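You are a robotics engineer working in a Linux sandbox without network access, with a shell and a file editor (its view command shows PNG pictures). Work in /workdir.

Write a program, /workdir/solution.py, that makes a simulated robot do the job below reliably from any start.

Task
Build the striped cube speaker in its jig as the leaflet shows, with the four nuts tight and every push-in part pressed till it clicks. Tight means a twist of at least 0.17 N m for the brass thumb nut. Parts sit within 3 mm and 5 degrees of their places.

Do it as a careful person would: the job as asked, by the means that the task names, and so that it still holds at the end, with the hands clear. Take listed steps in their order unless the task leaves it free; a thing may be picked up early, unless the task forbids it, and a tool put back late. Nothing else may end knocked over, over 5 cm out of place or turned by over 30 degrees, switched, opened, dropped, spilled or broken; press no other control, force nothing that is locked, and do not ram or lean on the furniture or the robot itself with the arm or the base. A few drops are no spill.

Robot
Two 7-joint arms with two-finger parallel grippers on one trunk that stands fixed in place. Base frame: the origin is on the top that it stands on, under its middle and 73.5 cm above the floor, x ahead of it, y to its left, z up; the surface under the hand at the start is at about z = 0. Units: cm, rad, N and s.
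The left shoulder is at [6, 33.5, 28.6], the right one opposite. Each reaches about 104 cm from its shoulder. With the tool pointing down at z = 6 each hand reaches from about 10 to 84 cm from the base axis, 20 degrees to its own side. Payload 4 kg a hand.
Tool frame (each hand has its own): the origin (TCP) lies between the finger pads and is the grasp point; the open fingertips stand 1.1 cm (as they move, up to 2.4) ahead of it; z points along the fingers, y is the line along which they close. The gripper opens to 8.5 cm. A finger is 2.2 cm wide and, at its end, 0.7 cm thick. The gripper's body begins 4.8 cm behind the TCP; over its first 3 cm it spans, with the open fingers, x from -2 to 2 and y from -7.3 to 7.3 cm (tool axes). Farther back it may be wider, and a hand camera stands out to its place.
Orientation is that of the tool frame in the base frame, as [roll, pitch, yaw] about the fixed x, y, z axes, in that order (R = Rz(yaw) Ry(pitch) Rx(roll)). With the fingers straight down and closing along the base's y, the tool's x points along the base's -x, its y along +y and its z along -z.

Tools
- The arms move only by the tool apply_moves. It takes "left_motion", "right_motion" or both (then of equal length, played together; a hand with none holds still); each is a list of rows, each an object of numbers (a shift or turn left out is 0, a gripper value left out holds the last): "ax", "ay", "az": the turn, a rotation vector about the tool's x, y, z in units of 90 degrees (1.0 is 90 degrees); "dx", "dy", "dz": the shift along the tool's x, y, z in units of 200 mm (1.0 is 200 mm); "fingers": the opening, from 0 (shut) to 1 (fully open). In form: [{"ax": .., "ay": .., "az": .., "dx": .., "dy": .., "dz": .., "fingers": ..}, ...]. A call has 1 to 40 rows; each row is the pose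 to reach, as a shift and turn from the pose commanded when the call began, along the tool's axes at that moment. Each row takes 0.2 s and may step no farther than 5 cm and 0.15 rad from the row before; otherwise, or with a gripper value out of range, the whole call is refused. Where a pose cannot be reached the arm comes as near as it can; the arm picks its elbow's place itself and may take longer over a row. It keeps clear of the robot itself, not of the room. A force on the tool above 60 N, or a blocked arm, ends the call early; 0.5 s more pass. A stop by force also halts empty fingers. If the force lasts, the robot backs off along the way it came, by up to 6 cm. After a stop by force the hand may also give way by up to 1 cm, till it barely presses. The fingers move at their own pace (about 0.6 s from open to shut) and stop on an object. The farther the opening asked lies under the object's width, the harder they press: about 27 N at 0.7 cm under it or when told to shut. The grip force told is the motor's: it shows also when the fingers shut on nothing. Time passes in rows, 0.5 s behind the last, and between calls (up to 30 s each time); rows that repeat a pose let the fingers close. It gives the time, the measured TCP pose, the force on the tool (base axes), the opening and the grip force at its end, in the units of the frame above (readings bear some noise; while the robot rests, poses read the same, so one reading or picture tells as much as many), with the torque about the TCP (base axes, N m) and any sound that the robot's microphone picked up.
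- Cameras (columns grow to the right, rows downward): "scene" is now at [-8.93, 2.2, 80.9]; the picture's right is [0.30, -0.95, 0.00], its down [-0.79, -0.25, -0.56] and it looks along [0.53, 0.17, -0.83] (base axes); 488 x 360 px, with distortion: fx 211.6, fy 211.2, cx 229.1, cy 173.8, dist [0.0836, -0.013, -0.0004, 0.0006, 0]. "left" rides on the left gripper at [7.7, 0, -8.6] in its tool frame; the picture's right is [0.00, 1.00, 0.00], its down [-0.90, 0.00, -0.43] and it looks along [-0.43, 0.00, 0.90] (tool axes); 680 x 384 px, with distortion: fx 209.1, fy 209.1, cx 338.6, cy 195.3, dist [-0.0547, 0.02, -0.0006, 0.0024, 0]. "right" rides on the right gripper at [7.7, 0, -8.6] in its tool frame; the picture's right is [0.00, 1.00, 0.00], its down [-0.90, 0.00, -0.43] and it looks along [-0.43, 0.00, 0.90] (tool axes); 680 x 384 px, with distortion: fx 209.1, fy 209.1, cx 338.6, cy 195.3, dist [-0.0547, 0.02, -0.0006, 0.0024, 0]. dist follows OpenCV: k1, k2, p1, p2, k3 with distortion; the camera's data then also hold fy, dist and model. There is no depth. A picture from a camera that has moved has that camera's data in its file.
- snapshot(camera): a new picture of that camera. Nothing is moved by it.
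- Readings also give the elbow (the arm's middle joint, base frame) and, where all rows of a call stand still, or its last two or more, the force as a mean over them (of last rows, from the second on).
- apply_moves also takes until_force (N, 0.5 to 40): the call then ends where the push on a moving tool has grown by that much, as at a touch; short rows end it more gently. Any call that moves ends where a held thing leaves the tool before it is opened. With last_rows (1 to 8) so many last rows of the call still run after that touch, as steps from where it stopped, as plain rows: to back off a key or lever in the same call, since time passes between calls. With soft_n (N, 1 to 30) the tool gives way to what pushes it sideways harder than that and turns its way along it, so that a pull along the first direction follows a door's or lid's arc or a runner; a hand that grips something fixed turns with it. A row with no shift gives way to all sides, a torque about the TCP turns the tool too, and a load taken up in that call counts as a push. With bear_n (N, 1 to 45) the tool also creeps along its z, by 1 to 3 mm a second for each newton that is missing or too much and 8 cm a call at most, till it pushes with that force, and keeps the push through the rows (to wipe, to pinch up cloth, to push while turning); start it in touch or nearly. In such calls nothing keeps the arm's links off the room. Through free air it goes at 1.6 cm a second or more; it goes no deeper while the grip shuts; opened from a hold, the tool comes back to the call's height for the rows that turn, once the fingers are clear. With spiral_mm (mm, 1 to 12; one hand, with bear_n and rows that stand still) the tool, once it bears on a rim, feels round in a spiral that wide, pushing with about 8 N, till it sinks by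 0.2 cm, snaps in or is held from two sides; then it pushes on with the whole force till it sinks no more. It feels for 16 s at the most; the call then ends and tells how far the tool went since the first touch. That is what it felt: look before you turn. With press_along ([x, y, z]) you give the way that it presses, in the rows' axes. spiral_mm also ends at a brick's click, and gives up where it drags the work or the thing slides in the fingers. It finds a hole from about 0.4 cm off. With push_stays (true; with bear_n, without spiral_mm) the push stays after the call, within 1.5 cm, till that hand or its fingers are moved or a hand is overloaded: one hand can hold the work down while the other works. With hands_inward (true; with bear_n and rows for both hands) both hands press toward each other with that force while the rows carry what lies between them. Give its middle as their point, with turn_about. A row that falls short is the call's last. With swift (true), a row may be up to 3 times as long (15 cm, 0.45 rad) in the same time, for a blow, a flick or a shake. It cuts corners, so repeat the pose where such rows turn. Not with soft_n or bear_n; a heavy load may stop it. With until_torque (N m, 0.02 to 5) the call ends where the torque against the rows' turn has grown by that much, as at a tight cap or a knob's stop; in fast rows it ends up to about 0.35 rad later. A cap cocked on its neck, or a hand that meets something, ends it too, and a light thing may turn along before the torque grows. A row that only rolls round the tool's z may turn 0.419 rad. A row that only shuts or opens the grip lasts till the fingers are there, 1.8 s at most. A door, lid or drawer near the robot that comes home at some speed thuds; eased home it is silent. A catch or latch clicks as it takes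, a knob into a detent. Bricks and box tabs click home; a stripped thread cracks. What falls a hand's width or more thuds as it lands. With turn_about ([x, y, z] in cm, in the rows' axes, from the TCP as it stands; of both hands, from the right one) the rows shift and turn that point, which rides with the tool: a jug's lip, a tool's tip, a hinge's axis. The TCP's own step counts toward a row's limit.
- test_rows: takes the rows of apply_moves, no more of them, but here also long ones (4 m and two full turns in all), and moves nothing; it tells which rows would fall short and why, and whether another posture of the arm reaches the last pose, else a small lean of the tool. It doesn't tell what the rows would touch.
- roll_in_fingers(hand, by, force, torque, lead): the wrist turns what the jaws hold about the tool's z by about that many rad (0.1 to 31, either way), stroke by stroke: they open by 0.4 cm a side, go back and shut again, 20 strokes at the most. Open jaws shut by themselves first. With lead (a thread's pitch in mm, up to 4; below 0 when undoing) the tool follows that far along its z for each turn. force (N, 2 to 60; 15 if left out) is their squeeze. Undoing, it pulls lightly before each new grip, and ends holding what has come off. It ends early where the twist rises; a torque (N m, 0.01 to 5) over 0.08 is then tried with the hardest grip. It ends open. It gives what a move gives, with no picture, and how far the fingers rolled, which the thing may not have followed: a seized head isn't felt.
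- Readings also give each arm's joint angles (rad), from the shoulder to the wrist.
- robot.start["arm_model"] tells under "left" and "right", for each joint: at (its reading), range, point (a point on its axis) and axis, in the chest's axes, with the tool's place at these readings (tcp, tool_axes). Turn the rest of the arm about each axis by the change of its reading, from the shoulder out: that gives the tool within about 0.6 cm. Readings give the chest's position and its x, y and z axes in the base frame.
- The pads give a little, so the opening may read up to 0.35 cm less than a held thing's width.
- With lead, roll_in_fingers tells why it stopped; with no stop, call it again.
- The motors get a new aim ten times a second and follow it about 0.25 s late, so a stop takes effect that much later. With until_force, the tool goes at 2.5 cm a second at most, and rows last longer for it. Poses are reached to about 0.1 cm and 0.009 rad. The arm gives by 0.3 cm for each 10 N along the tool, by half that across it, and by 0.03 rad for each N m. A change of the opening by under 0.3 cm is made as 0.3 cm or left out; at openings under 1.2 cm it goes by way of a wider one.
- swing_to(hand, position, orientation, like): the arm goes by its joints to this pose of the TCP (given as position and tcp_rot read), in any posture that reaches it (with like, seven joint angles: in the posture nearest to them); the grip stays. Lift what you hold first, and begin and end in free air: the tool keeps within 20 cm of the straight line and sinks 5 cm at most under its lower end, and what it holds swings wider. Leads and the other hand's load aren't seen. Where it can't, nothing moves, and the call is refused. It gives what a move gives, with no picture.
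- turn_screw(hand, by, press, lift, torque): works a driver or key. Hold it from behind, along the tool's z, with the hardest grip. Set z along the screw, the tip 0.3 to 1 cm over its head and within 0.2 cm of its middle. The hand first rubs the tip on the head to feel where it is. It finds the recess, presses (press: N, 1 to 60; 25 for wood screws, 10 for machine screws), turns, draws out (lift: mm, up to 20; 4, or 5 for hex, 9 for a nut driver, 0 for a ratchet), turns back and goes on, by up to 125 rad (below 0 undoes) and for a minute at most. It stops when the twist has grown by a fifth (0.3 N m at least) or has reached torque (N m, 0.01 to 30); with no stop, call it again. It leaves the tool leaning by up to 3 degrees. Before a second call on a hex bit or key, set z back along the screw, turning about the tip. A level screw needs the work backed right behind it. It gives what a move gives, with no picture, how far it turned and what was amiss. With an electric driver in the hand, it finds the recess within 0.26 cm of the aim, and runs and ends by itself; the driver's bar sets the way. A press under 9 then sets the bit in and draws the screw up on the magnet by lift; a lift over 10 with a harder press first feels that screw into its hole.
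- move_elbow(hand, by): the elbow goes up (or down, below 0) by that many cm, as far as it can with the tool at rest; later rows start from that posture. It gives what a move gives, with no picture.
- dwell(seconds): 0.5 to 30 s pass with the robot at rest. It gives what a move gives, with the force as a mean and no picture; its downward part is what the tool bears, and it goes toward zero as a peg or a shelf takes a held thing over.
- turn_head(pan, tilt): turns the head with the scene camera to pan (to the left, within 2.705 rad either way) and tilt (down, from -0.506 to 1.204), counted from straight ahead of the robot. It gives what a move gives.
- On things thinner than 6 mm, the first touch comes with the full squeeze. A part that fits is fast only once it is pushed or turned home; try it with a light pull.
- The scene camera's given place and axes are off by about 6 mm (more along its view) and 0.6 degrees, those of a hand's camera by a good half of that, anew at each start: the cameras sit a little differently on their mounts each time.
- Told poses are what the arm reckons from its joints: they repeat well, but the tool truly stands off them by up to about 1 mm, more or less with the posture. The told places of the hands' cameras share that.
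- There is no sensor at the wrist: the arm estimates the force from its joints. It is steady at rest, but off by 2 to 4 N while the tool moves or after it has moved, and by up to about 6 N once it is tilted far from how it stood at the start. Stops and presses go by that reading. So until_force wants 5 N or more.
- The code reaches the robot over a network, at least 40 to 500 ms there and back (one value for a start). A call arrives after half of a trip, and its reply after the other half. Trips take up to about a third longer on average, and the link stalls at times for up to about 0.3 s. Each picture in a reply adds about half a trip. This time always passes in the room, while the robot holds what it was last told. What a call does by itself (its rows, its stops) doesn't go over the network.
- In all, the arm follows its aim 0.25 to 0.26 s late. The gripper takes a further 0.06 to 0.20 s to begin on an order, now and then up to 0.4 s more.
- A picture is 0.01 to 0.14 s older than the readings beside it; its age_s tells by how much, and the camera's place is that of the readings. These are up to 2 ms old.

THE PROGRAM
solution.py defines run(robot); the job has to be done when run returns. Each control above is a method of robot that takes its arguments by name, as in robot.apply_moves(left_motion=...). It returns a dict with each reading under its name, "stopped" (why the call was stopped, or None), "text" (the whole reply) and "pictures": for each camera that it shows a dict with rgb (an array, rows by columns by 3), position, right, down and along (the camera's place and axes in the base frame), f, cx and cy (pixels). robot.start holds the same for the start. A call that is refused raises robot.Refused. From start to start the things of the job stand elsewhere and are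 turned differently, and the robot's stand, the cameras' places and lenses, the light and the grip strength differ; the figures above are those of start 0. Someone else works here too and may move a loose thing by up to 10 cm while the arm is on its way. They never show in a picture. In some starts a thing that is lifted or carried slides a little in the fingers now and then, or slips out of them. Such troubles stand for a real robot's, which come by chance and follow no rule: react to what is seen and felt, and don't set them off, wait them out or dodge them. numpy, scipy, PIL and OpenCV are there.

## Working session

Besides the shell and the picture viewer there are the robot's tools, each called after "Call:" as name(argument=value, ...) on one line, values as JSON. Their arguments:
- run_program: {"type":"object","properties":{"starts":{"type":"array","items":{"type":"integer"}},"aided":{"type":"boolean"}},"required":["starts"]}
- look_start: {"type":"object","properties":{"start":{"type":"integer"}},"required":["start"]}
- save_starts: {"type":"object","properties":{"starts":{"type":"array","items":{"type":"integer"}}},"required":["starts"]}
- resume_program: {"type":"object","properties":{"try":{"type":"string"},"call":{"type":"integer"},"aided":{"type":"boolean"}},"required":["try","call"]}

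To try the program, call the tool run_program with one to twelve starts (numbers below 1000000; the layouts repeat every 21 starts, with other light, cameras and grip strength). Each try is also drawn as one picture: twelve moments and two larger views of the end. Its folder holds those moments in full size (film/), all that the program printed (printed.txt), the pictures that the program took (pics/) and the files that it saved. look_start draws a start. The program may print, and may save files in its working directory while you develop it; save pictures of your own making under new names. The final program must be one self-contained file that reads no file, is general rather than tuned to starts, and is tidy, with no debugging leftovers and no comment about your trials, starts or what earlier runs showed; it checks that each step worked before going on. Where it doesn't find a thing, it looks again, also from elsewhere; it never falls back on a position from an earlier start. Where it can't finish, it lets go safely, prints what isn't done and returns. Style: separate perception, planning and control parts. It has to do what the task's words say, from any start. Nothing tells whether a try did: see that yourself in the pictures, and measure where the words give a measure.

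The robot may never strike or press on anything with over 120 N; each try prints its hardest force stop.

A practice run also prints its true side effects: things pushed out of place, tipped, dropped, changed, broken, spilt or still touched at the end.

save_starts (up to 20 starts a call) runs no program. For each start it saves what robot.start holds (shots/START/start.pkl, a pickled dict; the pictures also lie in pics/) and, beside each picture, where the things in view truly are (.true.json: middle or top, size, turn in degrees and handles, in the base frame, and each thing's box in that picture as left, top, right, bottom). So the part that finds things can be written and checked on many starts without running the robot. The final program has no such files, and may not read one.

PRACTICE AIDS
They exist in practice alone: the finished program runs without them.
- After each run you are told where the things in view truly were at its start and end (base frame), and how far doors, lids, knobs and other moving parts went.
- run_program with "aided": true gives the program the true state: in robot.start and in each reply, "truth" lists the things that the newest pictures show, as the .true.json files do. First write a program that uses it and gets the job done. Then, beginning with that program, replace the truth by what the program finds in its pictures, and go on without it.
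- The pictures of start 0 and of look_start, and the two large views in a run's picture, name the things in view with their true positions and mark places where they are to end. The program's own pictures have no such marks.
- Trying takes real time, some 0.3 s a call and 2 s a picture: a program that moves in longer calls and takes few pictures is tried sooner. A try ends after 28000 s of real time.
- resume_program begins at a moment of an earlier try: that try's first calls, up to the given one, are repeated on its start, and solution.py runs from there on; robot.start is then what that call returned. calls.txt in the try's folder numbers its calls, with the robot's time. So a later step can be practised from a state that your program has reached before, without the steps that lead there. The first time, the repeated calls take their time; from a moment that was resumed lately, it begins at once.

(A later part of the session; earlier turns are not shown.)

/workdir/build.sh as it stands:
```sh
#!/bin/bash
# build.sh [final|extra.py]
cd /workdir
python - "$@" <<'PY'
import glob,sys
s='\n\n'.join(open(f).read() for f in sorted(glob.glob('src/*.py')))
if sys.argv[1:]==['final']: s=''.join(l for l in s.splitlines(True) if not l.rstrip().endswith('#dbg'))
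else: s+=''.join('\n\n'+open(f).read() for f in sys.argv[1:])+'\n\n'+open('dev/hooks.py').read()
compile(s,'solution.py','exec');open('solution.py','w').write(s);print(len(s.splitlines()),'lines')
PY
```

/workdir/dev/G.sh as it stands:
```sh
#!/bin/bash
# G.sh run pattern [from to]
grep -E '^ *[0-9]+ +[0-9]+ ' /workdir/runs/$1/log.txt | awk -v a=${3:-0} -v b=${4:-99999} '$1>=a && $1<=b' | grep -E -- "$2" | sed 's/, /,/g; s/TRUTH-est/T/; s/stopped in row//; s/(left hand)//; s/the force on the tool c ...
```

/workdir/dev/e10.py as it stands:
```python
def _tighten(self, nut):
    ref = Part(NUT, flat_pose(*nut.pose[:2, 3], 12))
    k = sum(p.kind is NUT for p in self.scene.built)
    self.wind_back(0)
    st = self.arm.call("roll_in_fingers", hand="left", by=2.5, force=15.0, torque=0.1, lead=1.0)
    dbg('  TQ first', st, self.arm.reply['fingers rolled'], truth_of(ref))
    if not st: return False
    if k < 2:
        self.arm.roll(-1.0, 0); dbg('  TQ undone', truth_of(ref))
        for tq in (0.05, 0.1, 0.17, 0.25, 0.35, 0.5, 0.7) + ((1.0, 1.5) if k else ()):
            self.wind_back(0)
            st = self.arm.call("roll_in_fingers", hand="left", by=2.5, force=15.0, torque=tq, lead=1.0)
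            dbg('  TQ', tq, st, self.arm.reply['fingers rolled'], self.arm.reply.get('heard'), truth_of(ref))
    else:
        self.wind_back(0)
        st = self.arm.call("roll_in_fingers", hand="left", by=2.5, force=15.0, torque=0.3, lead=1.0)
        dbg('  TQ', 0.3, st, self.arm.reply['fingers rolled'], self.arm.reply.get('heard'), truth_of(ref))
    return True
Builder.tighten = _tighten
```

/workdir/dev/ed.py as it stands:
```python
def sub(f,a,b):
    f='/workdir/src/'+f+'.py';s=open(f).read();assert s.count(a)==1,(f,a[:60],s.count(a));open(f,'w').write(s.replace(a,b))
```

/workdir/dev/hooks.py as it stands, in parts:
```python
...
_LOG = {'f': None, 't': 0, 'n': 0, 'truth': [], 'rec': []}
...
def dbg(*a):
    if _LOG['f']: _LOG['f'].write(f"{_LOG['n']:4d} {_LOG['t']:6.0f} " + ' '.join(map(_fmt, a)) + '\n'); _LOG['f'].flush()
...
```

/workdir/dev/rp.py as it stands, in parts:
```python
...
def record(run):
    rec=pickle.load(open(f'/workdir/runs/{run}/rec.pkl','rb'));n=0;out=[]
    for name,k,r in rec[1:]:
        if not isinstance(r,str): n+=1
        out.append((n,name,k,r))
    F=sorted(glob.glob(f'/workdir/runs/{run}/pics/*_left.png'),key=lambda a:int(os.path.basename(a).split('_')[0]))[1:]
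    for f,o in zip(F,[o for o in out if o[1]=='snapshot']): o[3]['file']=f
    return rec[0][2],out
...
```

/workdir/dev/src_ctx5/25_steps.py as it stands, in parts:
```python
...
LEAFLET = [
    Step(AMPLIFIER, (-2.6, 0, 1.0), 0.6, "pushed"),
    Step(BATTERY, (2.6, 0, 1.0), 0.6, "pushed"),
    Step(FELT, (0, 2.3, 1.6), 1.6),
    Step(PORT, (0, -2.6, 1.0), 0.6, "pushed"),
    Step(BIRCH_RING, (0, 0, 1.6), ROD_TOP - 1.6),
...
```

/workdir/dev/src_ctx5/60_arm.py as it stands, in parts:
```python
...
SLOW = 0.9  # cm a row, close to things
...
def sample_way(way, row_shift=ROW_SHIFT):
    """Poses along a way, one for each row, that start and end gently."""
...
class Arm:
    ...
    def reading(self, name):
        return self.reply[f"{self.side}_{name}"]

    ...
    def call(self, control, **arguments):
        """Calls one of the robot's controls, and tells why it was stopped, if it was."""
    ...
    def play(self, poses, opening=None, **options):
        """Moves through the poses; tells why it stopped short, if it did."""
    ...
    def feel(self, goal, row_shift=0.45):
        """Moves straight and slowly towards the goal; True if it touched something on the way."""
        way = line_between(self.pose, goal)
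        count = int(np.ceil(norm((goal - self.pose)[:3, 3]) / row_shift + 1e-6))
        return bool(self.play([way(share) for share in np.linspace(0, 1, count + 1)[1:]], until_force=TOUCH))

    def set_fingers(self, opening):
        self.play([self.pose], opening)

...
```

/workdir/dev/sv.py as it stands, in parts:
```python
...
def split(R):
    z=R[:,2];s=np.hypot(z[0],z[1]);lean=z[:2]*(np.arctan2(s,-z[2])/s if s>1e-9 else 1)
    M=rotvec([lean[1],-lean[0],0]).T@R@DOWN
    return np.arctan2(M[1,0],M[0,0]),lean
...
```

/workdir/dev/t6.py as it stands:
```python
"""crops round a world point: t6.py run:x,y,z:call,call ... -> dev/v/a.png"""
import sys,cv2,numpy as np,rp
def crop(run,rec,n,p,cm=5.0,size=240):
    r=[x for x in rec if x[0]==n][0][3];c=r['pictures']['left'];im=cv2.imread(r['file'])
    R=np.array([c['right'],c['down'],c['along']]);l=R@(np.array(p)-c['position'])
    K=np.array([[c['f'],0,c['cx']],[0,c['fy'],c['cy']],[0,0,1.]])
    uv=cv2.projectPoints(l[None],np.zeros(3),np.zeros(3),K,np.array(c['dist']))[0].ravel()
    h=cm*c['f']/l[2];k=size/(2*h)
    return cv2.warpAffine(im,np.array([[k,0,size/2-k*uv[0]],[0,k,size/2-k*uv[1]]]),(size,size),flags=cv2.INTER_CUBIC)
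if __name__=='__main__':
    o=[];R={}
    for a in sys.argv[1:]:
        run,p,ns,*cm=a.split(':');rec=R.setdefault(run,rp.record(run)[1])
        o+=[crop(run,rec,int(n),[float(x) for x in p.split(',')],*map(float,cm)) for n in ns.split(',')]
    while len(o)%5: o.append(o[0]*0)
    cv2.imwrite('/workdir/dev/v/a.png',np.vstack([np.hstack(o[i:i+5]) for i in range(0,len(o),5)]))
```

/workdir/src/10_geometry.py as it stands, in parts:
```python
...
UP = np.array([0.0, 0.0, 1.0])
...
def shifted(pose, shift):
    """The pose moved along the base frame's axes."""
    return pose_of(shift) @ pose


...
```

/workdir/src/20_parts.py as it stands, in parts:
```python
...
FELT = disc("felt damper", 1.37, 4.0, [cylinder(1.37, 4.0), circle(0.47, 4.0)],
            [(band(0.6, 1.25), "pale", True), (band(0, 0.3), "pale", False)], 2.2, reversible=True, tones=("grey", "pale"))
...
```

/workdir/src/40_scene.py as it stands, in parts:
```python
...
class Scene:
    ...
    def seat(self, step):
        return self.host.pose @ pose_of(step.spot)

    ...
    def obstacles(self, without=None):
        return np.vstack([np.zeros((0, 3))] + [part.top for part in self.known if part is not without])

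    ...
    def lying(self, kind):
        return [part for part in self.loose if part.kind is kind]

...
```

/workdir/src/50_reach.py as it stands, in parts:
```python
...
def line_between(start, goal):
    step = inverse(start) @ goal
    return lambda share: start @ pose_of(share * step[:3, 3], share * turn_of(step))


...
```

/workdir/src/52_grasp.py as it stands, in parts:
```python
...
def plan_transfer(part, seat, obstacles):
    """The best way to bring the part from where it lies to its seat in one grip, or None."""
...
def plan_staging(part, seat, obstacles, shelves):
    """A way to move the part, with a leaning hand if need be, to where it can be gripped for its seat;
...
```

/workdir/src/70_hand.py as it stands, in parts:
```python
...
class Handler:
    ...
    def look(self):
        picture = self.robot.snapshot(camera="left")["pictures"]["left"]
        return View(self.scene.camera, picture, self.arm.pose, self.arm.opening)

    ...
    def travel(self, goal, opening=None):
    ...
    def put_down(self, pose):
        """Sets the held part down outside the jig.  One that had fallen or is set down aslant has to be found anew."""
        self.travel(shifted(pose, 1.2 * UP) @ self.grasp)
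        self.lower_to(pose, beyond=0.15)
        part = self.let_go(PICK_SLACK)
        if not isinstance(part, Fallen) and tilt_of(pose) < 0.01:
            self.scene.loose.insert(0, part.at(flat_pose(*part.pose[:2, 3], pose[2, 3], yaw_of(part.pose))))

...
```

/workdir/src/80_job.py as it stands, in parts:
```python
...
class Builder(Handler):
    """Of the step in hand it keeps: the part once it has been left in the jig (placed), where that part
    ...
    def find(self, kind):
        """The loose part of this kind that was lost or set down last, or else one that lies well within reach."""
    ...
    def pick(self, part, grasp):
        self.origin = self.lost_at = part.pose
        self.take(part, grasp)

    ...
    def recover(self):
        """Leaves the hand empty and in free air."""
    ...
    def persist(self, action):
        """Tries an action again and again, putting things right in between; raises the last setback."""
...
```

```bash
cd /workdir; W=190 dev/G.sh 022_start44 '.' 98 118; W=190 dev/G.sh 022_start44 '.' 136 150;  W=190 dev/G.sh 022_start48 '.' 214 221
```

```text
 98 239 # apply 2 [26.69,25.14,9.11] w 3.800 F [-1.3,-1.0,-1.0] T 0.140 
 99 242 # apply 11 until_f=6.0 [26.29,25.13,4.59] w 3.800 F [-1.3,0.2,-0.4] T 0.110 
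 100 243 # apply 1 [26.31,25.12,4.6] w 2.370 F [-1.3,0.1,0.1] T 0.100 
 101 243 take felt damper off [-0.12,0.02,-0.03] agree 0.761 0.000 w 2.370 T [0.01,0.06,-0.0] yaw 180.0 tilt 0
 102 245 # apply 3 [26.28,25.11,6.1] w 2.370 F [-0.3,0.4,-1.0] T -0.150 
 103 248 # apply 9 [36.23,24.54,5.79] w 2.370 F [-1.6,-0.2,0.8] T 0.110 
 104 250 # apply 4 until_f=6.0 [36.34,24.56,4.57] w 2.370 F [-0.6,1.0,1.2] T 0.110 4 : FORCE
 105 252 # apply 1 [36.32,24.56,4.57] w 3.720 F [-0.7,0.8,0.8] T 0.130 
 106 253 # apply 5 [36.56,24.56,7.57] w 3.720 F [-2.2,0.7,0.1] T -0.130 
 106 253 transfer felt damper [36.12,24.52] merit 1.537 drop 0.000 turn -0.522 at [0.0,0.0,4.64]
 107 256 # apply 9 [36.09,24.5,11.12] w 3.720 F [-2.7,-0.2,0.2] T 0.060 
 109 258 # apply 2 [36.13,24.57,9.12] w 3.720 F [-2.5,2.0,1.3] T 0.150 
 110 261 # apply 10 until_f=6.0 [36.11,24.49,4.63] w 3.720 F [-1.2,1.2,1.1] T 0.220 
 111 262 # apply 1 [36.12,24.5,4.68] w 2.200 F [-1.1,1.0,2.0] T 0.230 
 112 262 take felt damper off [-0.04,0.01,0.06] agree 0.422 0.000 w 2.200 T [0.01,0.07,-0.0] yaw 180.0 tilt 0
 113 264 # apply 3 [36.07,24.53,6.25] w 2.370 F [-1.9,1.3,0.7] T 0.090 3 : the held thing left the tool
 113 264 SETBACK a move ended 0.1 cm short; 3 : the held thing left the tool
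 114 265 # apply 3 [36.05,24.54,7.21] w 2.370 F [0.1,1.0,-0.5] T -0.050 2 : the held thing left the tool
 114 265 SETBACK a move ended 0.5 cm short; 2 : the held thing left the tool
 115 266 # apply 3 [36.08,24.54,8.43] w 2.160 F [-0.9,0.5,0.5] T -0.020 2 : the held thing left the tool
 115 266 SETBACK a move ended 0.3 cm short; 2 : the held thing left the tool
 116 268 # apply 1 [36.09,24.53,8.44] w 3.760 F [-0.8,0.7,0.2] T -0.010 
 117 269 # apply 4 [36.06,24.54,10.9] w 3.760 F [-0.3,0.5,0.3] T -0.020 
 118 272 # apply 10 [33.13,24.56,18.54] w 3.760 F [-1.2,-0.1,1.0] T -0.170 
 136 312 # apply 2 [36.08,24.73,9.11] w 3.720 F [-1.9,0.5,2.2] T 0.060 
 137 314 # apply 10 until_f=6.0 [36.15,24.67,4.58] w 3.720 F [-2.4,0.8,1.8] T 0.200 
 138 316 # apply 1 [36.17,24.66,4.62] w 2.270 F [-2.0,0.4,2.7] T 0.190 
 139 316 take felt damper off [-0.05,-0.06,0.0] agree 0.622 0.000 w 2.270 T [-0.01,-0.07,-0.0] yaw 178.0 tilt 1
 140 318 # apply 3 [36.22,24.6,6.18] w 2.310 F [-1.4,1.9,2.6] T 0.040 3 : the held thing left the tool
 140 318 SETBACK a move ended 0.1 cm short; 3 : the held thing left the tool
 141 320 # apply 3 [36.18,24.61,7.67] w 2.410 F [-0.9,2.5,1.0] T 0.030 
 142 321 # apply 3 [36.28,24.58,6.15] w 2.410 F [-0.7,2.5,8.5] T 0.050 
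 143 322 # apply 4 until_f=6.0 [36.29,24.56,6.15] w 2.410 F [-0.5,1.2,1.7] T 0.030 2 : FORCE
 144 324 # apply 1 [36.29,24.56,6.15] w 3.720 F [-0.3,1.5,0.3] T 0.020 
 145 325 # apply 5 [36.21,24.59,9.16] w 3.720 F [-0.4,1.3,0.1] T -0.100 
 145 325 transfer felt damper [36.21,24.6] merit 1.535 drop 0.000 turn -0.260 at [0.0,0.0,4.64]
 146 327 # apply 3 [36.21,24.58,11.17] w 3.720 F [-2.0,0.9,0.3] T -0.180 
 148 329 # apply 2 [36.3,24.71,9.13] w 3.720 F [-0.3,-0.9,0.6] T 0.100 
 149 332 # apply 10 until_f=6.0 [36.27,24.62,4.62] w 3.720 F [-1.9,1.8,0.8] T 0.070 
 150 334 # apply 1 [36.26,24.6,4.56] w 2.440 F [-1.2,1.8,1.0] T 0.070 1 : the held thing left the tool
 214 464 # apply 2 [27.63,25.55,9.14] w 3.810 F [0.6,0.8,-0.6] T 0.000 
 215 467 # apply 11 until_f=6.0 [27.29,25.28,4.54] w 3.810 F [-0.2,-0.2,-1.3] T 0.080 
 216 469 # apply 1 [27.3,25.28,4.58] w 2.070 F [-0.2,-0.2,-1.2] T 0.080 
 217 469 take felt damper off [-0.06,-0.11,-0.03] agree 0.533 0.007 w 2.070 T [0.15,-0.03,-0.0] yaw 178.0 tilt 0
 218 471 # apply 3 [27.28,25.33,6.14] w 2.520 F [0.8,0.7,-2.7] T -0.030 3 : the held thing left the tool
 218 471 SETBACK a move ended 0.1 cm short; 3 : the held thing left the tool
 219 472 # apply 1 [27.28,25.33,6.14] w 3.810 F [0.8,0.5,-2.8] T -0.040 
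 220 474 # apply 4 [27.5,25.48,8.66] w 3.810 F [-0.1,-0.6,-2.7] T -0.060 
 221 477 # apply 11 [24.07,25.31,18.46] w 3.810 F [0.1,-0.2,-1.2] T -0.090 
```

```bash
cd /workdir; grep -il felt dev/e*.py | tr '\n' ' '; grep -n -i -A3 felt dev/e[3-9].py dev/e10.py | grep -i -E 'grip|fing|felt' | cut -c1-220 | head -20; cat > dev/s4.py <<'E'
import glob,rp,re,os
for d in sorted(glob.glob('/workdir/runs/0[12]*')):
    if not os.path.exists(d+'/log.txt') or not os.path.exists(d+'/rec.pkl'): continue
    run=d.split('/')[-1];N=[int(l.split()[0]) for l in open(d+'/log.txt') if 'take felt' in l]
    if not N: continue
    rec={n:(k,r) for n,name,k,r in rp.record(run)[1] if not isinstance(r,str) and name!='snapshot'}
    for n in N:
        o=[]
        for m in range(n-1,n+5):
            if m in rec:
                r=rec[m][1];o.append(f"{r['left_opening']:.2f}/{r['left_grasp_force']:.0f}{'!' if 'left the' in (r['stopped'] or '') else ''}")
        print(run[1:].replace('_start','s'),n,f"{rec[n-1][0]['left_motion'][0]['fingers']*8.5:.2f}",*o)
E
cd dev; python s4.py
```

```text
dev/e4.py dev/e4.py:40:    pick(L,26.23,24.09,-pi,2.7,2.2,'felt',up=20)
dev/e4.py:41:    put(0,2.3,3.2+2.2+.3,2.7,'felt','felt',bear_n=10,spiral_mm=3)
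14s0 86 2.34 2.45/3 2.45/3 2.45/3 2.45/3 3.93/0
14s0 97 2.34 2.45/4 2.45/3 2.45/2 2.45/3
14s3 92 2.34 2.45/3 2.45/3 2.45/3 2.45/3 4.01/0
14s3 103 2.34 2.45/3 2.45/2 2.45/3 2.45/3
15s0 85 2.34 2.45/4 2.45/2 2.45/3 2.45/4 3.93/0
15s0 96 2.34 2.45/3 2.45/2 2.45/3 2.45/3
15s1 79 2.34 2.16/25 2.52/8! 2.33/0! 2.33/0 2.35/0
15s1 92 2.34 2.44/4 2.44/4 2.44/4 2.44/5 4.00/0
15s1 103 2.34 2.48/4! 2.48/3 2.48/3 2.48/3
15s3 105 2.34 2.45/4 2.45/4 2.45/3 2.45/3 3.91/0
15s3 116 2.34 2.45/3 2.45/3 2.45/3 2.45/2
16s10 77 2.20 2.39/4 2.39/5 2.39/5 2.39/4 3.97/0
16s10 88 2.20 2.36/4 2.36/5 2.36/4 2.36/4
16s12 90 2.20 2.30/5 2.38/6 2.38/5 2.38/6
16s13 79 2.20 2.30/4 2.30/5 2.30/5 2.30/5
16s13 93 2.20 2.30/5 2.30/4 2.30/4 2.30/5
16s13 109 2.20 2.30/4 2.30/4 2.30/5 2.30/4
16s17 73 2.20 2.32/4 2.32/4 2.32/4 2.32/5
16s5 75 2.20 2.28/8 1.77/4! 3.94/0 3.94/0 3.94/0
16s5 88 2.20 2.41/4 2.41/4 2.41/4 2.41/4
17s23 89 2.20 2.32/5 2.32/5 2.32/5 2.32/5 3.79/0
17s23 100 2.20 2.32/5 2.32/4 2.32/5 2.32/5
17s25 79 2.20 2.35/5 2.35/6 2.35/6 2.35/6
17s27 73 2.20 2.35/4 2.35/4 2.35/4 2.35/4 3.72/0
17s27 84 2.20 2.40/4 2.40/4 2.40/4 2.40/4
17s28 86 2.20 2.40/4 2.40/4 2.40/5 2.40/4
17s29 79 2.20 2.38/5 2.38/5 2.30/6 2.30/4 3.71/0
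17s29 90 2.20 2.38/4 2.38/4 2.38/4 2.38/4
17s38 74 2.20 2.38/4 2.38/4 2.38/4 2.38/4
18s0 125 2.20 2.40/5 2.40/5 2.40/5 2.40/4 3.76/0
18s0 136 2.20 2.36/5 2.36/4 2.36/4 3.93/0 0.00/20
18s0 180 2.20 2.19/0 3.81/0 3.81/0 3.81/0
18s10 107 2.20 2.39/4 2.39/4 2.39/4 2.39/4 3.75/0
18s10 122 2.20 2.39/5 2.39/4 2.39/5 3.97/0 0.00/22
18s13 116 2.20 2.30/4 2.30/4 2.30/5 4.00/0 0.00/36
18s3 123 2.20 2.35/4 2.35/4 2.35/4 2.35/4 3.72/0
18s3 134 2.20 2.35/4 2.35/4 3.91/0 0.00/21
21s1 113 2.20 2.40/5 2.40/5 2.40/5 2.40/5 3.72/0
21s1 124 2.20 2.48/9! 2.35/5 2.35/4 3.92/0 0.00/25
21s7 331 2.20 2.44/4! 2.33/6 4.00/0 0.00/26
22s44 101 2.20 2.37/4 2.37/4 2.37/5 2.37/4 3.72/0
22s44 112 2.20 2.20/12 2.37/11! 2.37/3! 2.16/0! 3.76/0
22s44 139 2.20 2.27/7 2.31/2! 2.41/4 2.41/4 2.41/4
22s44 151 2.20 2.44/6! 2.37/4 3.93/0 0.00/21
22s44 178 2.20 2.31/4 2.31/4 2.31/4 2.37/5
22s46 111 2.20 2.40/5 2.40/5 2.40/4 3.92/0 0.00/26
22s48 217 2.20 2.07/23 2.52/1! 3.81/0 3.81/0 3.81/0
22s48 241 2.20 2.41/6! 2.35/4 2.35/4 2.35/4 3.72/0
22s48 252 2.20 2.35/4! 2.32/5 2.32/5 2.32/5
```

```bash
cd /workdir && cat > dev/e_felt.py <<'E'
def run(robot):
    b = Builder(robot); b.persist(b.prepare); A = b.arm
    part = b.scene.lying(FELT)[0]
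    st = plan_staging(part, b.scene.seat(LEAFLET[2]), b.scene.obstacles(part), [])
    for _ in range(3):
        try: b.pick(b.find(FELT), st.grasp); b.put_down(st.goal); break
        except Setback as s: dbg('SB', s); b.recover()
    part = b.scene.lying(FELT)[0]
    tr = plan_transfer(part, b.scene.seat(LEAFLET[2]), b.scene.obstacles(part)); tool = part.pose @ tr.grasp
    b.travel(shifted(tool, 5 * UP), 3.74); A.feel(tool)
    rd = lambda: f"{A.opening:.2f}/{A.reading('grasp_force'):.0f}{'!' if A.reply['stopped'] else ''}"
    for rep in range(5):
        for w in (2.2, 1.8, 1.3, 0.0, -1):
            if w < 0:
                A.call('apply_moves', left_motion=[{'fingers': x / 8.5} for x in (3.3, 2.9, 2.9, 2.55, 2.55, 2.2, 2.2, 2.2)])
            else: A.set_fingers(w)
            o = [rd()]
            if rep < 2:
                for _ in range(2): A.call('dwell', seconds=0.5); o.append(rd())
            A.play(sample_way(line_between(A.pose, shifted(tool, 1.5 * UP)), SLOW)); o.append('^' + rd())
            if rep in (0, 3, 4): b.look()
            else: A.call('dwell', seconds=0.5)
            T = [t for t in _LOG['truth'] if t['name'] == 'felt damper']
            dbg('TEST', w, *o, rd(), (T[0]['centre'], T[0]['tilt']) if T else '')
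            A.play(sample_way(line_between(A.pose, tool), SLOW) + [tool]); A.set_fingers(3.74)
E
./build.sh dev/e_felt.py
```

```text
2236 lines
```

Call:
run_program(starts=[44,48], aided=true)

```text
start 44: the program ran to its end; ended at 317 s after 186 calls; force stops 0; side effects: none; picture: runs/023_start44/film.png
truly, at the start (base frame, cm): felt damper middle [26.1, 25.2, 2.0], turned 178.0 degrees; birch ring middle [92.1, 26.8, 1.0], turned 176.0 degrees; walnut ring middle [75.6, 28.5, 1.0], turned 152.0 degrees; birch ring middle [74.0, 10.9, 1.0], turned -178.0 degrees; walnut ring middle [95.7, 11.7, 1.0], turned 178.0 degrees; birch driver board middle [38.2, 12.5, 0.8], turned -171.0 degrees; white cone driver middle [61.3, 26.8, 1.8], turned -154.0 degrees; walnut front plate middle [18.3, 12.0, 1.0], turned 175.0 degrees; battery pack middle [45.2, 25.4, 1.1], turned 163.0 degrees; amplifier module middle [36.5, 23.6, 1.1], turned 175.0 degrees; port tube middle [30.3, 23.8, 2.4], turned 174.0 degrees; brass thumb nut middle [47.8, 33.8, 0.7], turned 175.0 degrees; brass thumb nut middle [40.6, 32.7, 0.7], turned 156.0 degrees; brass thumb nut middle [35.3, 33.2, 0.7], turned 179.0 degrees; brass thumb nut middle [28.1, 32.3, 0.7], turned -177.0 degrees; copper dome tweeter middle [21.6, 25.9, 0.9], turned 164.0 degrees
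truly, at the end (base frame, cm): felt damper middle [58.2, 33.3, 2.0], turned 165.0 degrees; birch ring middle [92.1, 26.8, 1.0], turned 176.0 degrees; walnut ring middle [75.6, 28.5, 1.0], turned 152.0 degrees; birch ring middle [74.0, 10.9, 1.0], turned -178.0 degrees; walnut ring middle [95.7, 11.7, 1.0], turned 178.0 degrees; birch driver board middle [38.2, 12.5, 0.8], turned -171.0 degrees; white cone driver middle [61.3, 26.8, 1.8], turned -154.0 degrees; walnut front plate middle [18.3, 12.0, 1.0], turned 175.0 degrees; battery pack middle [45.2, 25.4, 1.1], turned 163.0 degrees; amplifier module middle [36.5, 23.6, 1.1], turned 175.0 degrees; port tube middle [30.3, 23.8, 2.4], turned 174.0 degrees; brass thumb nut middle [47.8, 33.8, 0.7], turned 175.0 degrees; brass thumb nut middle [40.6, 32.7, 0.7], turned 156.0 degrees; brass thumb nut middle [35.3, 33.2, 0.7], turned 179.0 degrees; brass thumb nut middle [28.1, 32.3, 0.7], turned -177.0 degrees; copper dome tweeter middle [21.6, 25.9, 0.9], turned 164.0 degrees

start 48: the program ran to its end; ended at 300 s after 188 calls; force stops 0; side effects: none; picture: runs/023_start48/film.png
truly, at the start (base frame, cm): felt damper middle [27.1, 25.3, 2.0], turned 176.0 degrees; birch ring middle [91.3, 30.7, 1.0], turned -176.0 degrees; walnut ring middle [75.5, 29.4, 1.0], turned 170.0 degrees; birch ring middle [73.7, 12.0, 1.0], turned -172.0 degrees; walnut ring middle [90.7, 11.4, 1.0], turned 176.0 degrees; birch driver board middle [40.6, 11.0, 0.8], turned 165.0 degrees; white cone driver middle [62.6, 24.9, 1.8], turned 152.0 degrees; walnut front plate middle [23.0, 12.4, 1.0], turned 168.0 degrees; battery pack middle [44.0, 25.1, 1.1], turned 171.0 degrees; amplifier module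 middle [39.7, 25.7, 1.1], turned -171.0 degrees; port tube middle [35.4, 24.5, 2.4], turned 172.0 degrees; brass thumb nut middle [44.5, 33.5, 0.7], turned 178.0 degrees; brass thumb nut middle [38.2, 34.9, 0.7], turned -179.0 degrees; brass thumb nut middle [33.2, 29.2, 0.7], turned -156.0 degrees; brass thumb nut middle [27.5, 29.7, 0.7], turned -173.0 degrees; copper dome tweeter middle [21.4, 22.5, 0.9], turned -179.0 degrees
truly, at the end (base frame, cm): felt damper middle [54.3, 33.8, 2.0], turned 180.0 degrees; birch ring middle [91.3, 30.7, 1.0], turned -176.0 degrees; walnut ring middle [75.5, 29.4, 1.0], turned 170.0 degrees; birch ring middle [73.7, 12.0, 1.0], turned -172.0 degrees; walnut ring middle [90.7, 11.4, 1.0], turned 176.0 degrees; birch driver board middle [40.6, 11.0, 0.8], turned 165.0 degrees; white cone driver middle [62.6, 24.9, 1.8], turned 152.0 degrees; walnut front plate middle [23.0, 12.4, 1.0], turned 168.0 degrees; battery pack middle [44.0, 25.1, 1.1], turned 171.0 degrees; amplifier module middle [39.7, 25.7, 1.1], turned -171.0 degrees; port tube middle [35.4, 24.5, 2.4], turned 172.0 degrees; brass thumb nut middle [44.5, 33.5, 0.7], turned 178.0 degrees; brass thumb nut middle [38.2, 34.9, 0.7], turned -179.0 degrees; brass thumb nut middle [33.2, 29.2, 0.7], turned -156.0 degrees; brass thumb nut middle [27.5, 29.7, 0.7], turned -173.0 degrees; copper dome tweeter middle [21.4, 22.5, 0.9], turned -179.0 degrees
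```

```bash
cd /workdir; for s in 44 48; do dev/G.sh 023_start$s 'TEST' | cut -d' ' -f4- | sed 's/TEST //; s/(\[[0-9.]*,[0-9.]*,/z/' | sort -s -k1,1 | cut -c1-70; done
```

```text
-1 2.44/6! 2.37/5 2.37/6 ^2.37/5 2.37/5 z3.5],0)
-1 2.41/5 2.41/5 2.41/4 ^2.41/4 2.41/4 z3.5],1)
-1 2.44/10! ^2.37/5 2.37/5 z2.9],0)
-1 2.37/5! ^2.37/4 2.37/4 z3.0],1)
-1 2.48/9! ^2.37/4 2.37/4 z2.8],1)
0.000 1.92/30 1.92/30 1.92/30 ^1.92/30 1.92/30 z3.6],0)
0.000 1.92/30 1.92/30 1.92/29 ^1.92/30 1.92/30 z3.2],1)
0.000 1.92/30 ^1.92/30 1.92/29 z2.2],0)
0.000 1.89/30 ^1.89/30 1.89/30 z2.3],1)
0.000 1.89/30 ^1.89/30 1.89/30 z2.1],1)
1.300 1.96/28 1.96/28 1.96/28 ^1.96/28 1.96/28 z3.4],1)
1.300 2.04/18 1.96/28 1.96/28 ^1.96/28 1.92/27 z3.4],0)
1.300 2.04/17 ^1.92/28 1.92/28 z2.3],1)
1.300 1.89/28 ^1.89/28 1.89/28 z2.5],0)
1.300 2.00/17 ^1.96/20 1.96/20 z2.2],1)
1.800 2.16/12 2.16/12 2.16/12 ^2.16/12 2.16/12 z3.4],1)
1.800 2.12/13 2.12/12 2.12/12 ^2.12/13 2.12/12 z3.5],0)
1.800 2.12/12 ^2.12/11 2.12/12 z2.5],0)
1.800 2.12/12 ^2.12/12 2.12/12 z2.5],0)
1.800 2.08/11 ^2.08/11 2.08/11 z2.5],0)
2.200 2.37/5 2.37/6 2.37/6 ^2.37/6 2.37/6 z3.5],0)
2.200 2.41/5 2.41/5 2.41/4 ^2.41/5 2.41/4 z3.5],0)
2.200 2.12/24 ^2.37/7! 2.41/4 z2.0],0)
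2.200 2.37/6 ^2.31/6 2.31/6 z2.5],0)
2.200 2.27/12 ^2.41/6! 2.41/6! z2.1],0)
-1 2.41/10! 2.32/1 2.35/4 ^2.35/4 2.35/4 z3.5],0)
-1 2.41/6! 3.16/1 2.35/5 ^2.35/4 2.35/5 z3.4],0)
-1 2.44/7! ^2.49/7! 2.27/2 z2.0],0)
-1 2.41/6! ^2.35/4 2.35/4 z3.2],0)
-1 2.49/6! ^2.44/10! 2.44/10! z2.0],0)
0.000 1.88/30 1.88/30 1.88/30 ^1.88/30 1.88/30 z3.5],1)
0.000 1.88/30 1.88/30 1.88/30 ^1.88/30 1.88/30 z3.4],0)
0.000 1.88/30 ^1.88/30 1.88/30 z2.0],1)
0.000 1.88/30 ^1.88/30 1.88/30 z2.6],2)
0.000 1.88/30 ^1.88/30 1.88/30 z2.6],1)
1.300 1.88/29 1.88/29 1.88/28 ^1.88/29 1.88/29 z3.3],0)
1.300 1.96/17 1.88/29 1.88/29 ^1.88/30 1.88/28 z3.4],0)
1.300 1.88/28 ^1.88/28 1.88/28 z2.2],0)
1.300 1.88/29 ^1.88/29 1.88/29 z2.0],2)
1.300 1.88/29 ^1.88/29 1.88/29 z2.9],1)
1.800 2.07/12 2.07/12 2.07/12 ^2.07/12 2.07/12 z3.4],0)
1.800 2.07/12 2.07/12 2.07/11 ^2.07/12 2.07/12 z3.3],0)
1.800 2.07/11 ^2.07/11 2.07/11 z2.4],0)
1.800 2.16/12 ^2.16/14 2.16/14 z2.1],4)
1.800 2.07/12 ^2.07/12 2.07/12 z3.0],0)
2.200 1.99/22 2.07/25 2.32/5 ^2.32/5 2.32/5 z3.5],1)
2.200 2.41/8! 2.49/0 2.32/5 ^2.32/5 2.32/5 z3.5],0)
2.200 2.04/23 ^2.32/8! 2.35/7 z2.0],0)
2.200 2.27/5 ^2.32/6 2.32/6 z1.5],8)
2.200 2.35/6! ^2.35/5 2.35/5 z3.3],1)
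```

```bash
cd /workdir/dev; python - <<'E'
import rp
rec=rp.record('023_start44')[1]
for n,name,k,r in rec:
    if isinstance(r,str): continue
    if 52<=n<=66 or 112<=n<=132:
        T=[t for t in r.get('truth') or [] if t['name']=='felt damper']
        print(n,name[:5],r.get('time'),len(k.get('left_motion',[])),r.get('left_position'),r.get('left_opening'),r.get('left_grasp_force'),T and T[0]['centre'],list(r.get('pictures') or {}))
E
```

```text
52 apply 129.7 2 [57.98, 33.36, 6.09] 2.16 11.9 [58.0, 33.2, 3.4] []
53 snaps None 0 None None None [58.0, 33.2, 3.4] ['left']
54 apply 131.6 3 [58.04, 33.41, 4.69] 2.16 12.1 [58.1, 33.3, 2.0] []
55 apply 132.9 1 [58.04, 33.42, 4.68] 3.76 0.1 [58.1, 33.3, 2.0] []
56 apply 134.8 1 [58.07, 33.43, 4.73] 1.96 28.1 [58.1, 33.3, 2.0] []
57 dwell 136.1 0 [58.07, 33.43, 4.73] 1.96 28.1 [58.1, 33.3, 2.0] []
58 dwell 137.4 0 [58.07, 33.43, 4.73] 1.96 27.8 [58.1, 33.3, 2.0] []
59 apply 138.7 2 [58.0, 33.37, 6.11] 1.96 27.8 [58.0, 33.2, 3.4] []
60 snaps None 0 None None None [58.0, 33.3, 3.4] ['left']
61 apply 140.7 3 [58.02, 33.45, 4.7] 1.96 27.5 [58.1, 33.3, 2.0] []
62 apply 142.1 1 [57.97, 33.41, 4.57] 3.72 0.1 [58.1, 33.3, 2.0] []
63 apply 143.6 1 [58.0, 33.41, 4.61] 1.92 29.7 [58.1, 33.3, 2.0] []
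64 dwell 144.9 0 [57.99, 33.41, 4.61] 1.92 29.9 [58.1, 33.3, 2.0] []
65 dwell 146.2 0 [57.99, 33.41, 4.61] 1.92 29.5 [58.1, 33.3, 2.0] []
66 apply 147.5 2 [57.99, 33.35, 6.1] 1.92 29.7 [58.1, 33.2, 3.5] []
112 apply 212.1 1 [58.0, 33.42, 4.68] 2.12 24.0 [58.1, 33.2, 2.0] []
113 apply 213.0 2 [58.06, 33.43, 5.21] 2.37 7.3 [58.2, 33.2, 2.6] []
114 dwell 214.4 0 [58.05, 33.42, 5.18] 2.41 4.0 [58.2, 33.2, 2.0] []
115 apply 216.1 2 [58.1, 33.41, 5.12] 2.37 6.1 [58.2, 33.2, 2.0] []
116 apply 217.8 1 [58.1, 33.41, 5.12] 3.8 0.0 [58.2, 33.2, 2.0] []
117 apply 219.8 1 [58.1, 33.41, 5.17] 2.12 11.6 [58.2, 33.3, 2.0] []
118 apply 221.1 2 [57.98, 33.37, 5.66] 2.12 11.0 [58.1, 33.2, 2.5] []
119 dwell 222.4 0 [57.98, 33.37, 5.61] 2.12 11.8 [58.1, 33.2, 2.5] []
120 apply 223.8 3 [58.02, 33.38, 5.14] 2.16 12.4 [58.1, 33.2, 2.0] []
121 apply 225.7 1 [58.0, 33.38, 5.13] 3.76 0.1 [58.1, 33.2, 2.0] []
122 apply 226.9 1 [58.03, 33.36, 5.23] 2.04 17.3 [58.1, 33.2, 2.0] []
123 apply 228.1 2 [57.98, 33.49, 5.54] 1.92 28.1 [58.0, 33.3, 2.3] []
124 dwell 229.5 0 [57.98, 33.48, 5.53] 1.92 28.0 [58.0, 33.3, 2.3] []
125 apply 230.7 2 [57.99, 33.49, 5.22] 1.92 29.1 [58.1, 33.3, 2.0] []
126 apply 232.4 1 [57.98, 33.47, 5.21] 3.8 0.0 [58.1, 33.3, 2.0] []
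127 apply 233.8 1 [58.0, 33.46, 5.29] 1.92 29.9 [58.1, 33.3, 2.0] []
128 apply 234.9 1 [58.09, 33.37, 5.5] 1.92 29.6 [58.1, 33.2, 2.2] []
129 dwell 236.2 0 [58.11, 33.37, 5.5] 1.92 29.4 [58.2, 33.2, 2.2] []
130 apply 237.4 2 [58.12, 33.38, 5.28] 1.92 29.4 [58.2, 33.2, 2.0] []
131 apply 239.3 1 [58.09, 33.38, 5.27] 3.72 0.0 [58.2, 33.2, 2.0] []
132 apply 242.6 8 [58.09, 33.38, 5.24] 2.44 9.5 [58.2, 33.2, 2.0] []
```

```bash
cd /workdir/dev; python - <<'E'
import rp
rec=rp.record('023_start44')[1]
for n,name,k,r in rec:
    if isinstance(r,str): continue
    if n in(107,109,110,113,115,118,120,123,128,130): print(n,r['left_position'][2],[round(x.get('dz',0)*20,2) for x in k.get('left_motion',[])],r['left_joint angles'],r['stopped'])
    if n in (118,): print(r['text'][:900])
E
```

```text
107 4.65 [] [0.075, 0.792, 0.14, 1.581, -0.14, 0.773, 0.909] None
109 6.15 [] [0.075, 0.773, 0.141, 1.562, -0.134, 0.822, 0.906] None
110 4.63 [0.76, 1.51, 1.51] [0.065, 0.792, 0.131, 1.581, -0.141, 0.773, 0.916] None
113 5.21 [-0.73, -1.46] [0.073, 0.785, 0.138, 1.573, -0.134, 0.791, 0.906] stopped in row 1 (left hand): the held thing left the tool; the commanded pose is now the measured one
115 5.12 [0.54, 0.54] [0.072, 0.787, 0.136, 1.574, -0.134, 0.785, 0.908] None
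118 5.66 [-0.48, -0.97] [0.075, 0.777, 0.138, 1.574, -0.134, 0.799, 0.897] None
time: 221.1
left_position: [57.98, 33.37, 5.66]
left_tcp_rot: [-3.14, 0.0, -0.78]
left_contact_force: [-1.0, -0.2, -0.3]
left_torque: [-0.01, -0.3, 0.01]
left_opening: 2.12
left_grasp_force: 11.0
left_joint angles: [0.075, 0.777, 0.138, 1.574, -0.134, 0.799, 0.897]
left_elbow: [35.5, 31.31, 58.61]
right_position: [34.99, -35.03, 41.99]
right_tcp_rot: [3.14, 0.002, -1.567]
right_contact_force: [-1.3, -0.1, -1.4]
right_torque: [0.04, -0.12, 0.0]
right_opening: 8.52
right_grasp_force: 0.0
right_joint angles: [-0.007, -0.056, 0.063, 1.552, 0.002, 1.648, -1.496]
right_elbow: [3.69, -33.49, 70.6]
left joints allow a turn about the tool's z of: [2.967, -4.712]
chest position: [-0.01, -0.01, 28.6]
chest axes: [[1.0, 0.0, 0.0], [0.0, 1.0, 0.0], [0.0, 0.0, 1.0]]
head pan, tilt: [0.267, 0.967]
120 5.14 [0.49, 0.97, 0.97] [0.07, 0.785, 0.133, 1.574, -0.134, 0.789, 0.908] None
123 5.54 [-0.45, -0.91] [0.066, 0.782, 0.133, 1.566, -0.131, 0.81, 0.906] None
128 5.5 [-0.85] [0.072, 0.78, 0.133, 1.571, -0.129, 0.798, 0.902] None
130 5.28 [0.86, 0.86] [0.07, 0.785, 0.131, 1.567, -0.131, 0.798, 0.897] None
```

```bash
cd /workdir/dev; python - <<'E'
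from ed import sub
sub('70_hand','FELT_SQUEEZE = 0.54','FELT_SQUEEZE = 0.95')
sub('60_arm','-0.8 < self.opening - width','-0.9 < self.opening - width')
E
cd ..; Q=1 W=200 dev/G.sh 022_start46 '.' 132 138 | grep -v made; W=170 dev/G.sh 022_start46 '.' 212 219; W=170 dev/G.sh 022_start46 '.' 508 514; cd dev; python t6.py 022_start46:56.9,11.4,3:126,128,130,132,135:7 022_start46:33.1,20.1,3:216,244,246,248,250:6
```

```text
 132 301 staging felt damper [56.87,9.23,2.97] 90 -> [64.0,32.27,1.37] 90 0.741
 133 309 # apply 21 [56.95,11.2,13.2] w 5.040 F [-0.2,-0.3,1.6] T -0.340 q [0.36,0.74,-0.08,1.35,0.05,1.06,-0.44] 
 134 310 # apply 2 [56.94,11.22,10.96] w 5.040 F [1.2,-0.4,1.9] T -0.190 q [0.36,0.77,-0.08,1.37,0.06,1.01,-0.44] 
 136 312 # apply 2 [56.89,11.2,8.95] w 5.000 F [0.8,-0.7,2.3] T -0.360 q [0.36,0.79,-0.07,1.4,0.06,0.96,-0.45] 
 137 315 # apply 10 until_f=6.0 [56.94,11.21,5.37] w 5.040 F [-0.1,-1.3,2.2] T -0.260 q [0.37,0.85,-0.06,1.42,0.06,0.88,-0.45] 10 : FORCE
 137 315 SETBACK the fingers met something on their way down
 138 316 # apply 4 [56.9,11.26,7.86] w 5.040 F [-0.1,-0.5,-0.3] T -0.120 q [0.36,0.81,-0.07,1.41,0.06,0.93,-0.44] 
 212 496 # apply 2 [56.93,11.29,9.07] w 5.040 F [0.3,-2.1,1.6] T -0.140 
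 213 498 # apply 11 until_f=6.0 [56.93,11.24,5.41] w 5.040 F [0.0,-1.0,4.3] T -0.180 11 : FORCE
 213 498 SETBACK the fingers met something on their way down
 213 498 FAILED felt damper the fingers met something on their way down
 213 498 STEP 3 port tube 0
 213 498 transfer port tube [33.21,20.16] merit 1.537 drop 0.000 turn -0.530 at [0.0,0.0,5.48]
 214 503 MOVED felt damper [33.1,20.2,8.8] [-4.5,-14.3,5.3] tilt 90
 214 503 # apply 16 [33.11,20.12,11.76] w 3.250 F [0.4,-1.8,1.1] T -0.320 
 216 504 MOVED felt damper [33.2,20.2,7.0] [0.1,0.0,-1.8] tilt 91
 216 504 # apply 2 [33.23,20.13,10.02] w 3.250 F [-1.3,-1.8,2.2] T -0.310 
 217 506 MOVED felt damper [33.3,20.2,6.2] [0.1,0.0,-0.8] tilt 91
 217 506 # apply 11 until_f=6.0 [33.27,20.13,9.18] w 3.200 F [2.1,-2.2,3.4] T -0.300 4 : FORCE
 217 506 SETBACK the fingers met something on their way down
 218 507 MOVED felt damper [33.1,20.1,6.2] [-0.2,-0.1,0.0] tilt 90
 218 507 # apply 1 [33.26,20.13,9.18] w 4.200 F [1.9,-2.1,2.9] T -0.300 
 219 509 # apply 4 [33.26,20.14,11.72] w 4.200 F [0.6,-1.8,-1.6] T -0.300 
 508 1328 made out port tube [33.16,20.12,2.44] tilt 0 fill 0.559 ev 36.156 agree 0.590 T [0.04,0.18,-0.04] yaw 165.0 tilt 0
 508 1328 transfer port tube [33.17,20.13] merit 1.535 drop 0.000 turn -0.530 at [0.0,0.0,5.48]
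 509 1336 # apply 21 [33.12,19.88,11.99] w 3.040 F [1.2,-0.9,1.4] T -0.130 
 510 1337 # apply 4 [33.19,20.14,11.95] w 3.040 F [1.0,-2.2,2.0] T -0.350 
 512 1339 # apply 2 [33.1,20.25,10.05] w 3.040 F [-0.2,-2.1,3.9] T -0.190 
 513 1340 # apply 11 until_f=6.0 [33.18,20.22,9.86] w 3.040 F [0.7,-1.8,4.2] T -0.280 2 : FORCE
 513 1340 SETBACK the fingers met something on their way down
 513 1340 FAILED port tube the fingers met something on their way down
 513 1340 STEP 4 birch ring 0
 513 1340 transfer birch ring [73.75,9.39] merit 1.336 drop 0.800 turn -0.007 at [0.0,5.34,3.1]
 514 1346 # apply 21 [72.67,14.77,9.65] w 2.360 F [1.8,-1.8,2.2] T -0.190 Traceback (most recent call last):
  File "/workdir/dev/t6.py", line 14, in <module>
    o+=[crop(run,rec,int(n),[float(x) for x in p.split(',')],*map(float,cm)) for n in ns.split(',')]
        ~~~~^^^^^^^^^^^^^^^^^^^^^^^^^^^^^^^^^^^^^^^^^^^^^^^^^^^^^^^^^^^^^^^^
  File "/workdir/dev/t6.py", line 4, in crop
    r=[x for x in rec if x[0]==n][0][3];c=r['pictures']['left'];im=cv2.imread(r['file'])
                                          ~~~~~~~~~~~~~^^^^^^^^
KeyError: 'left'
```

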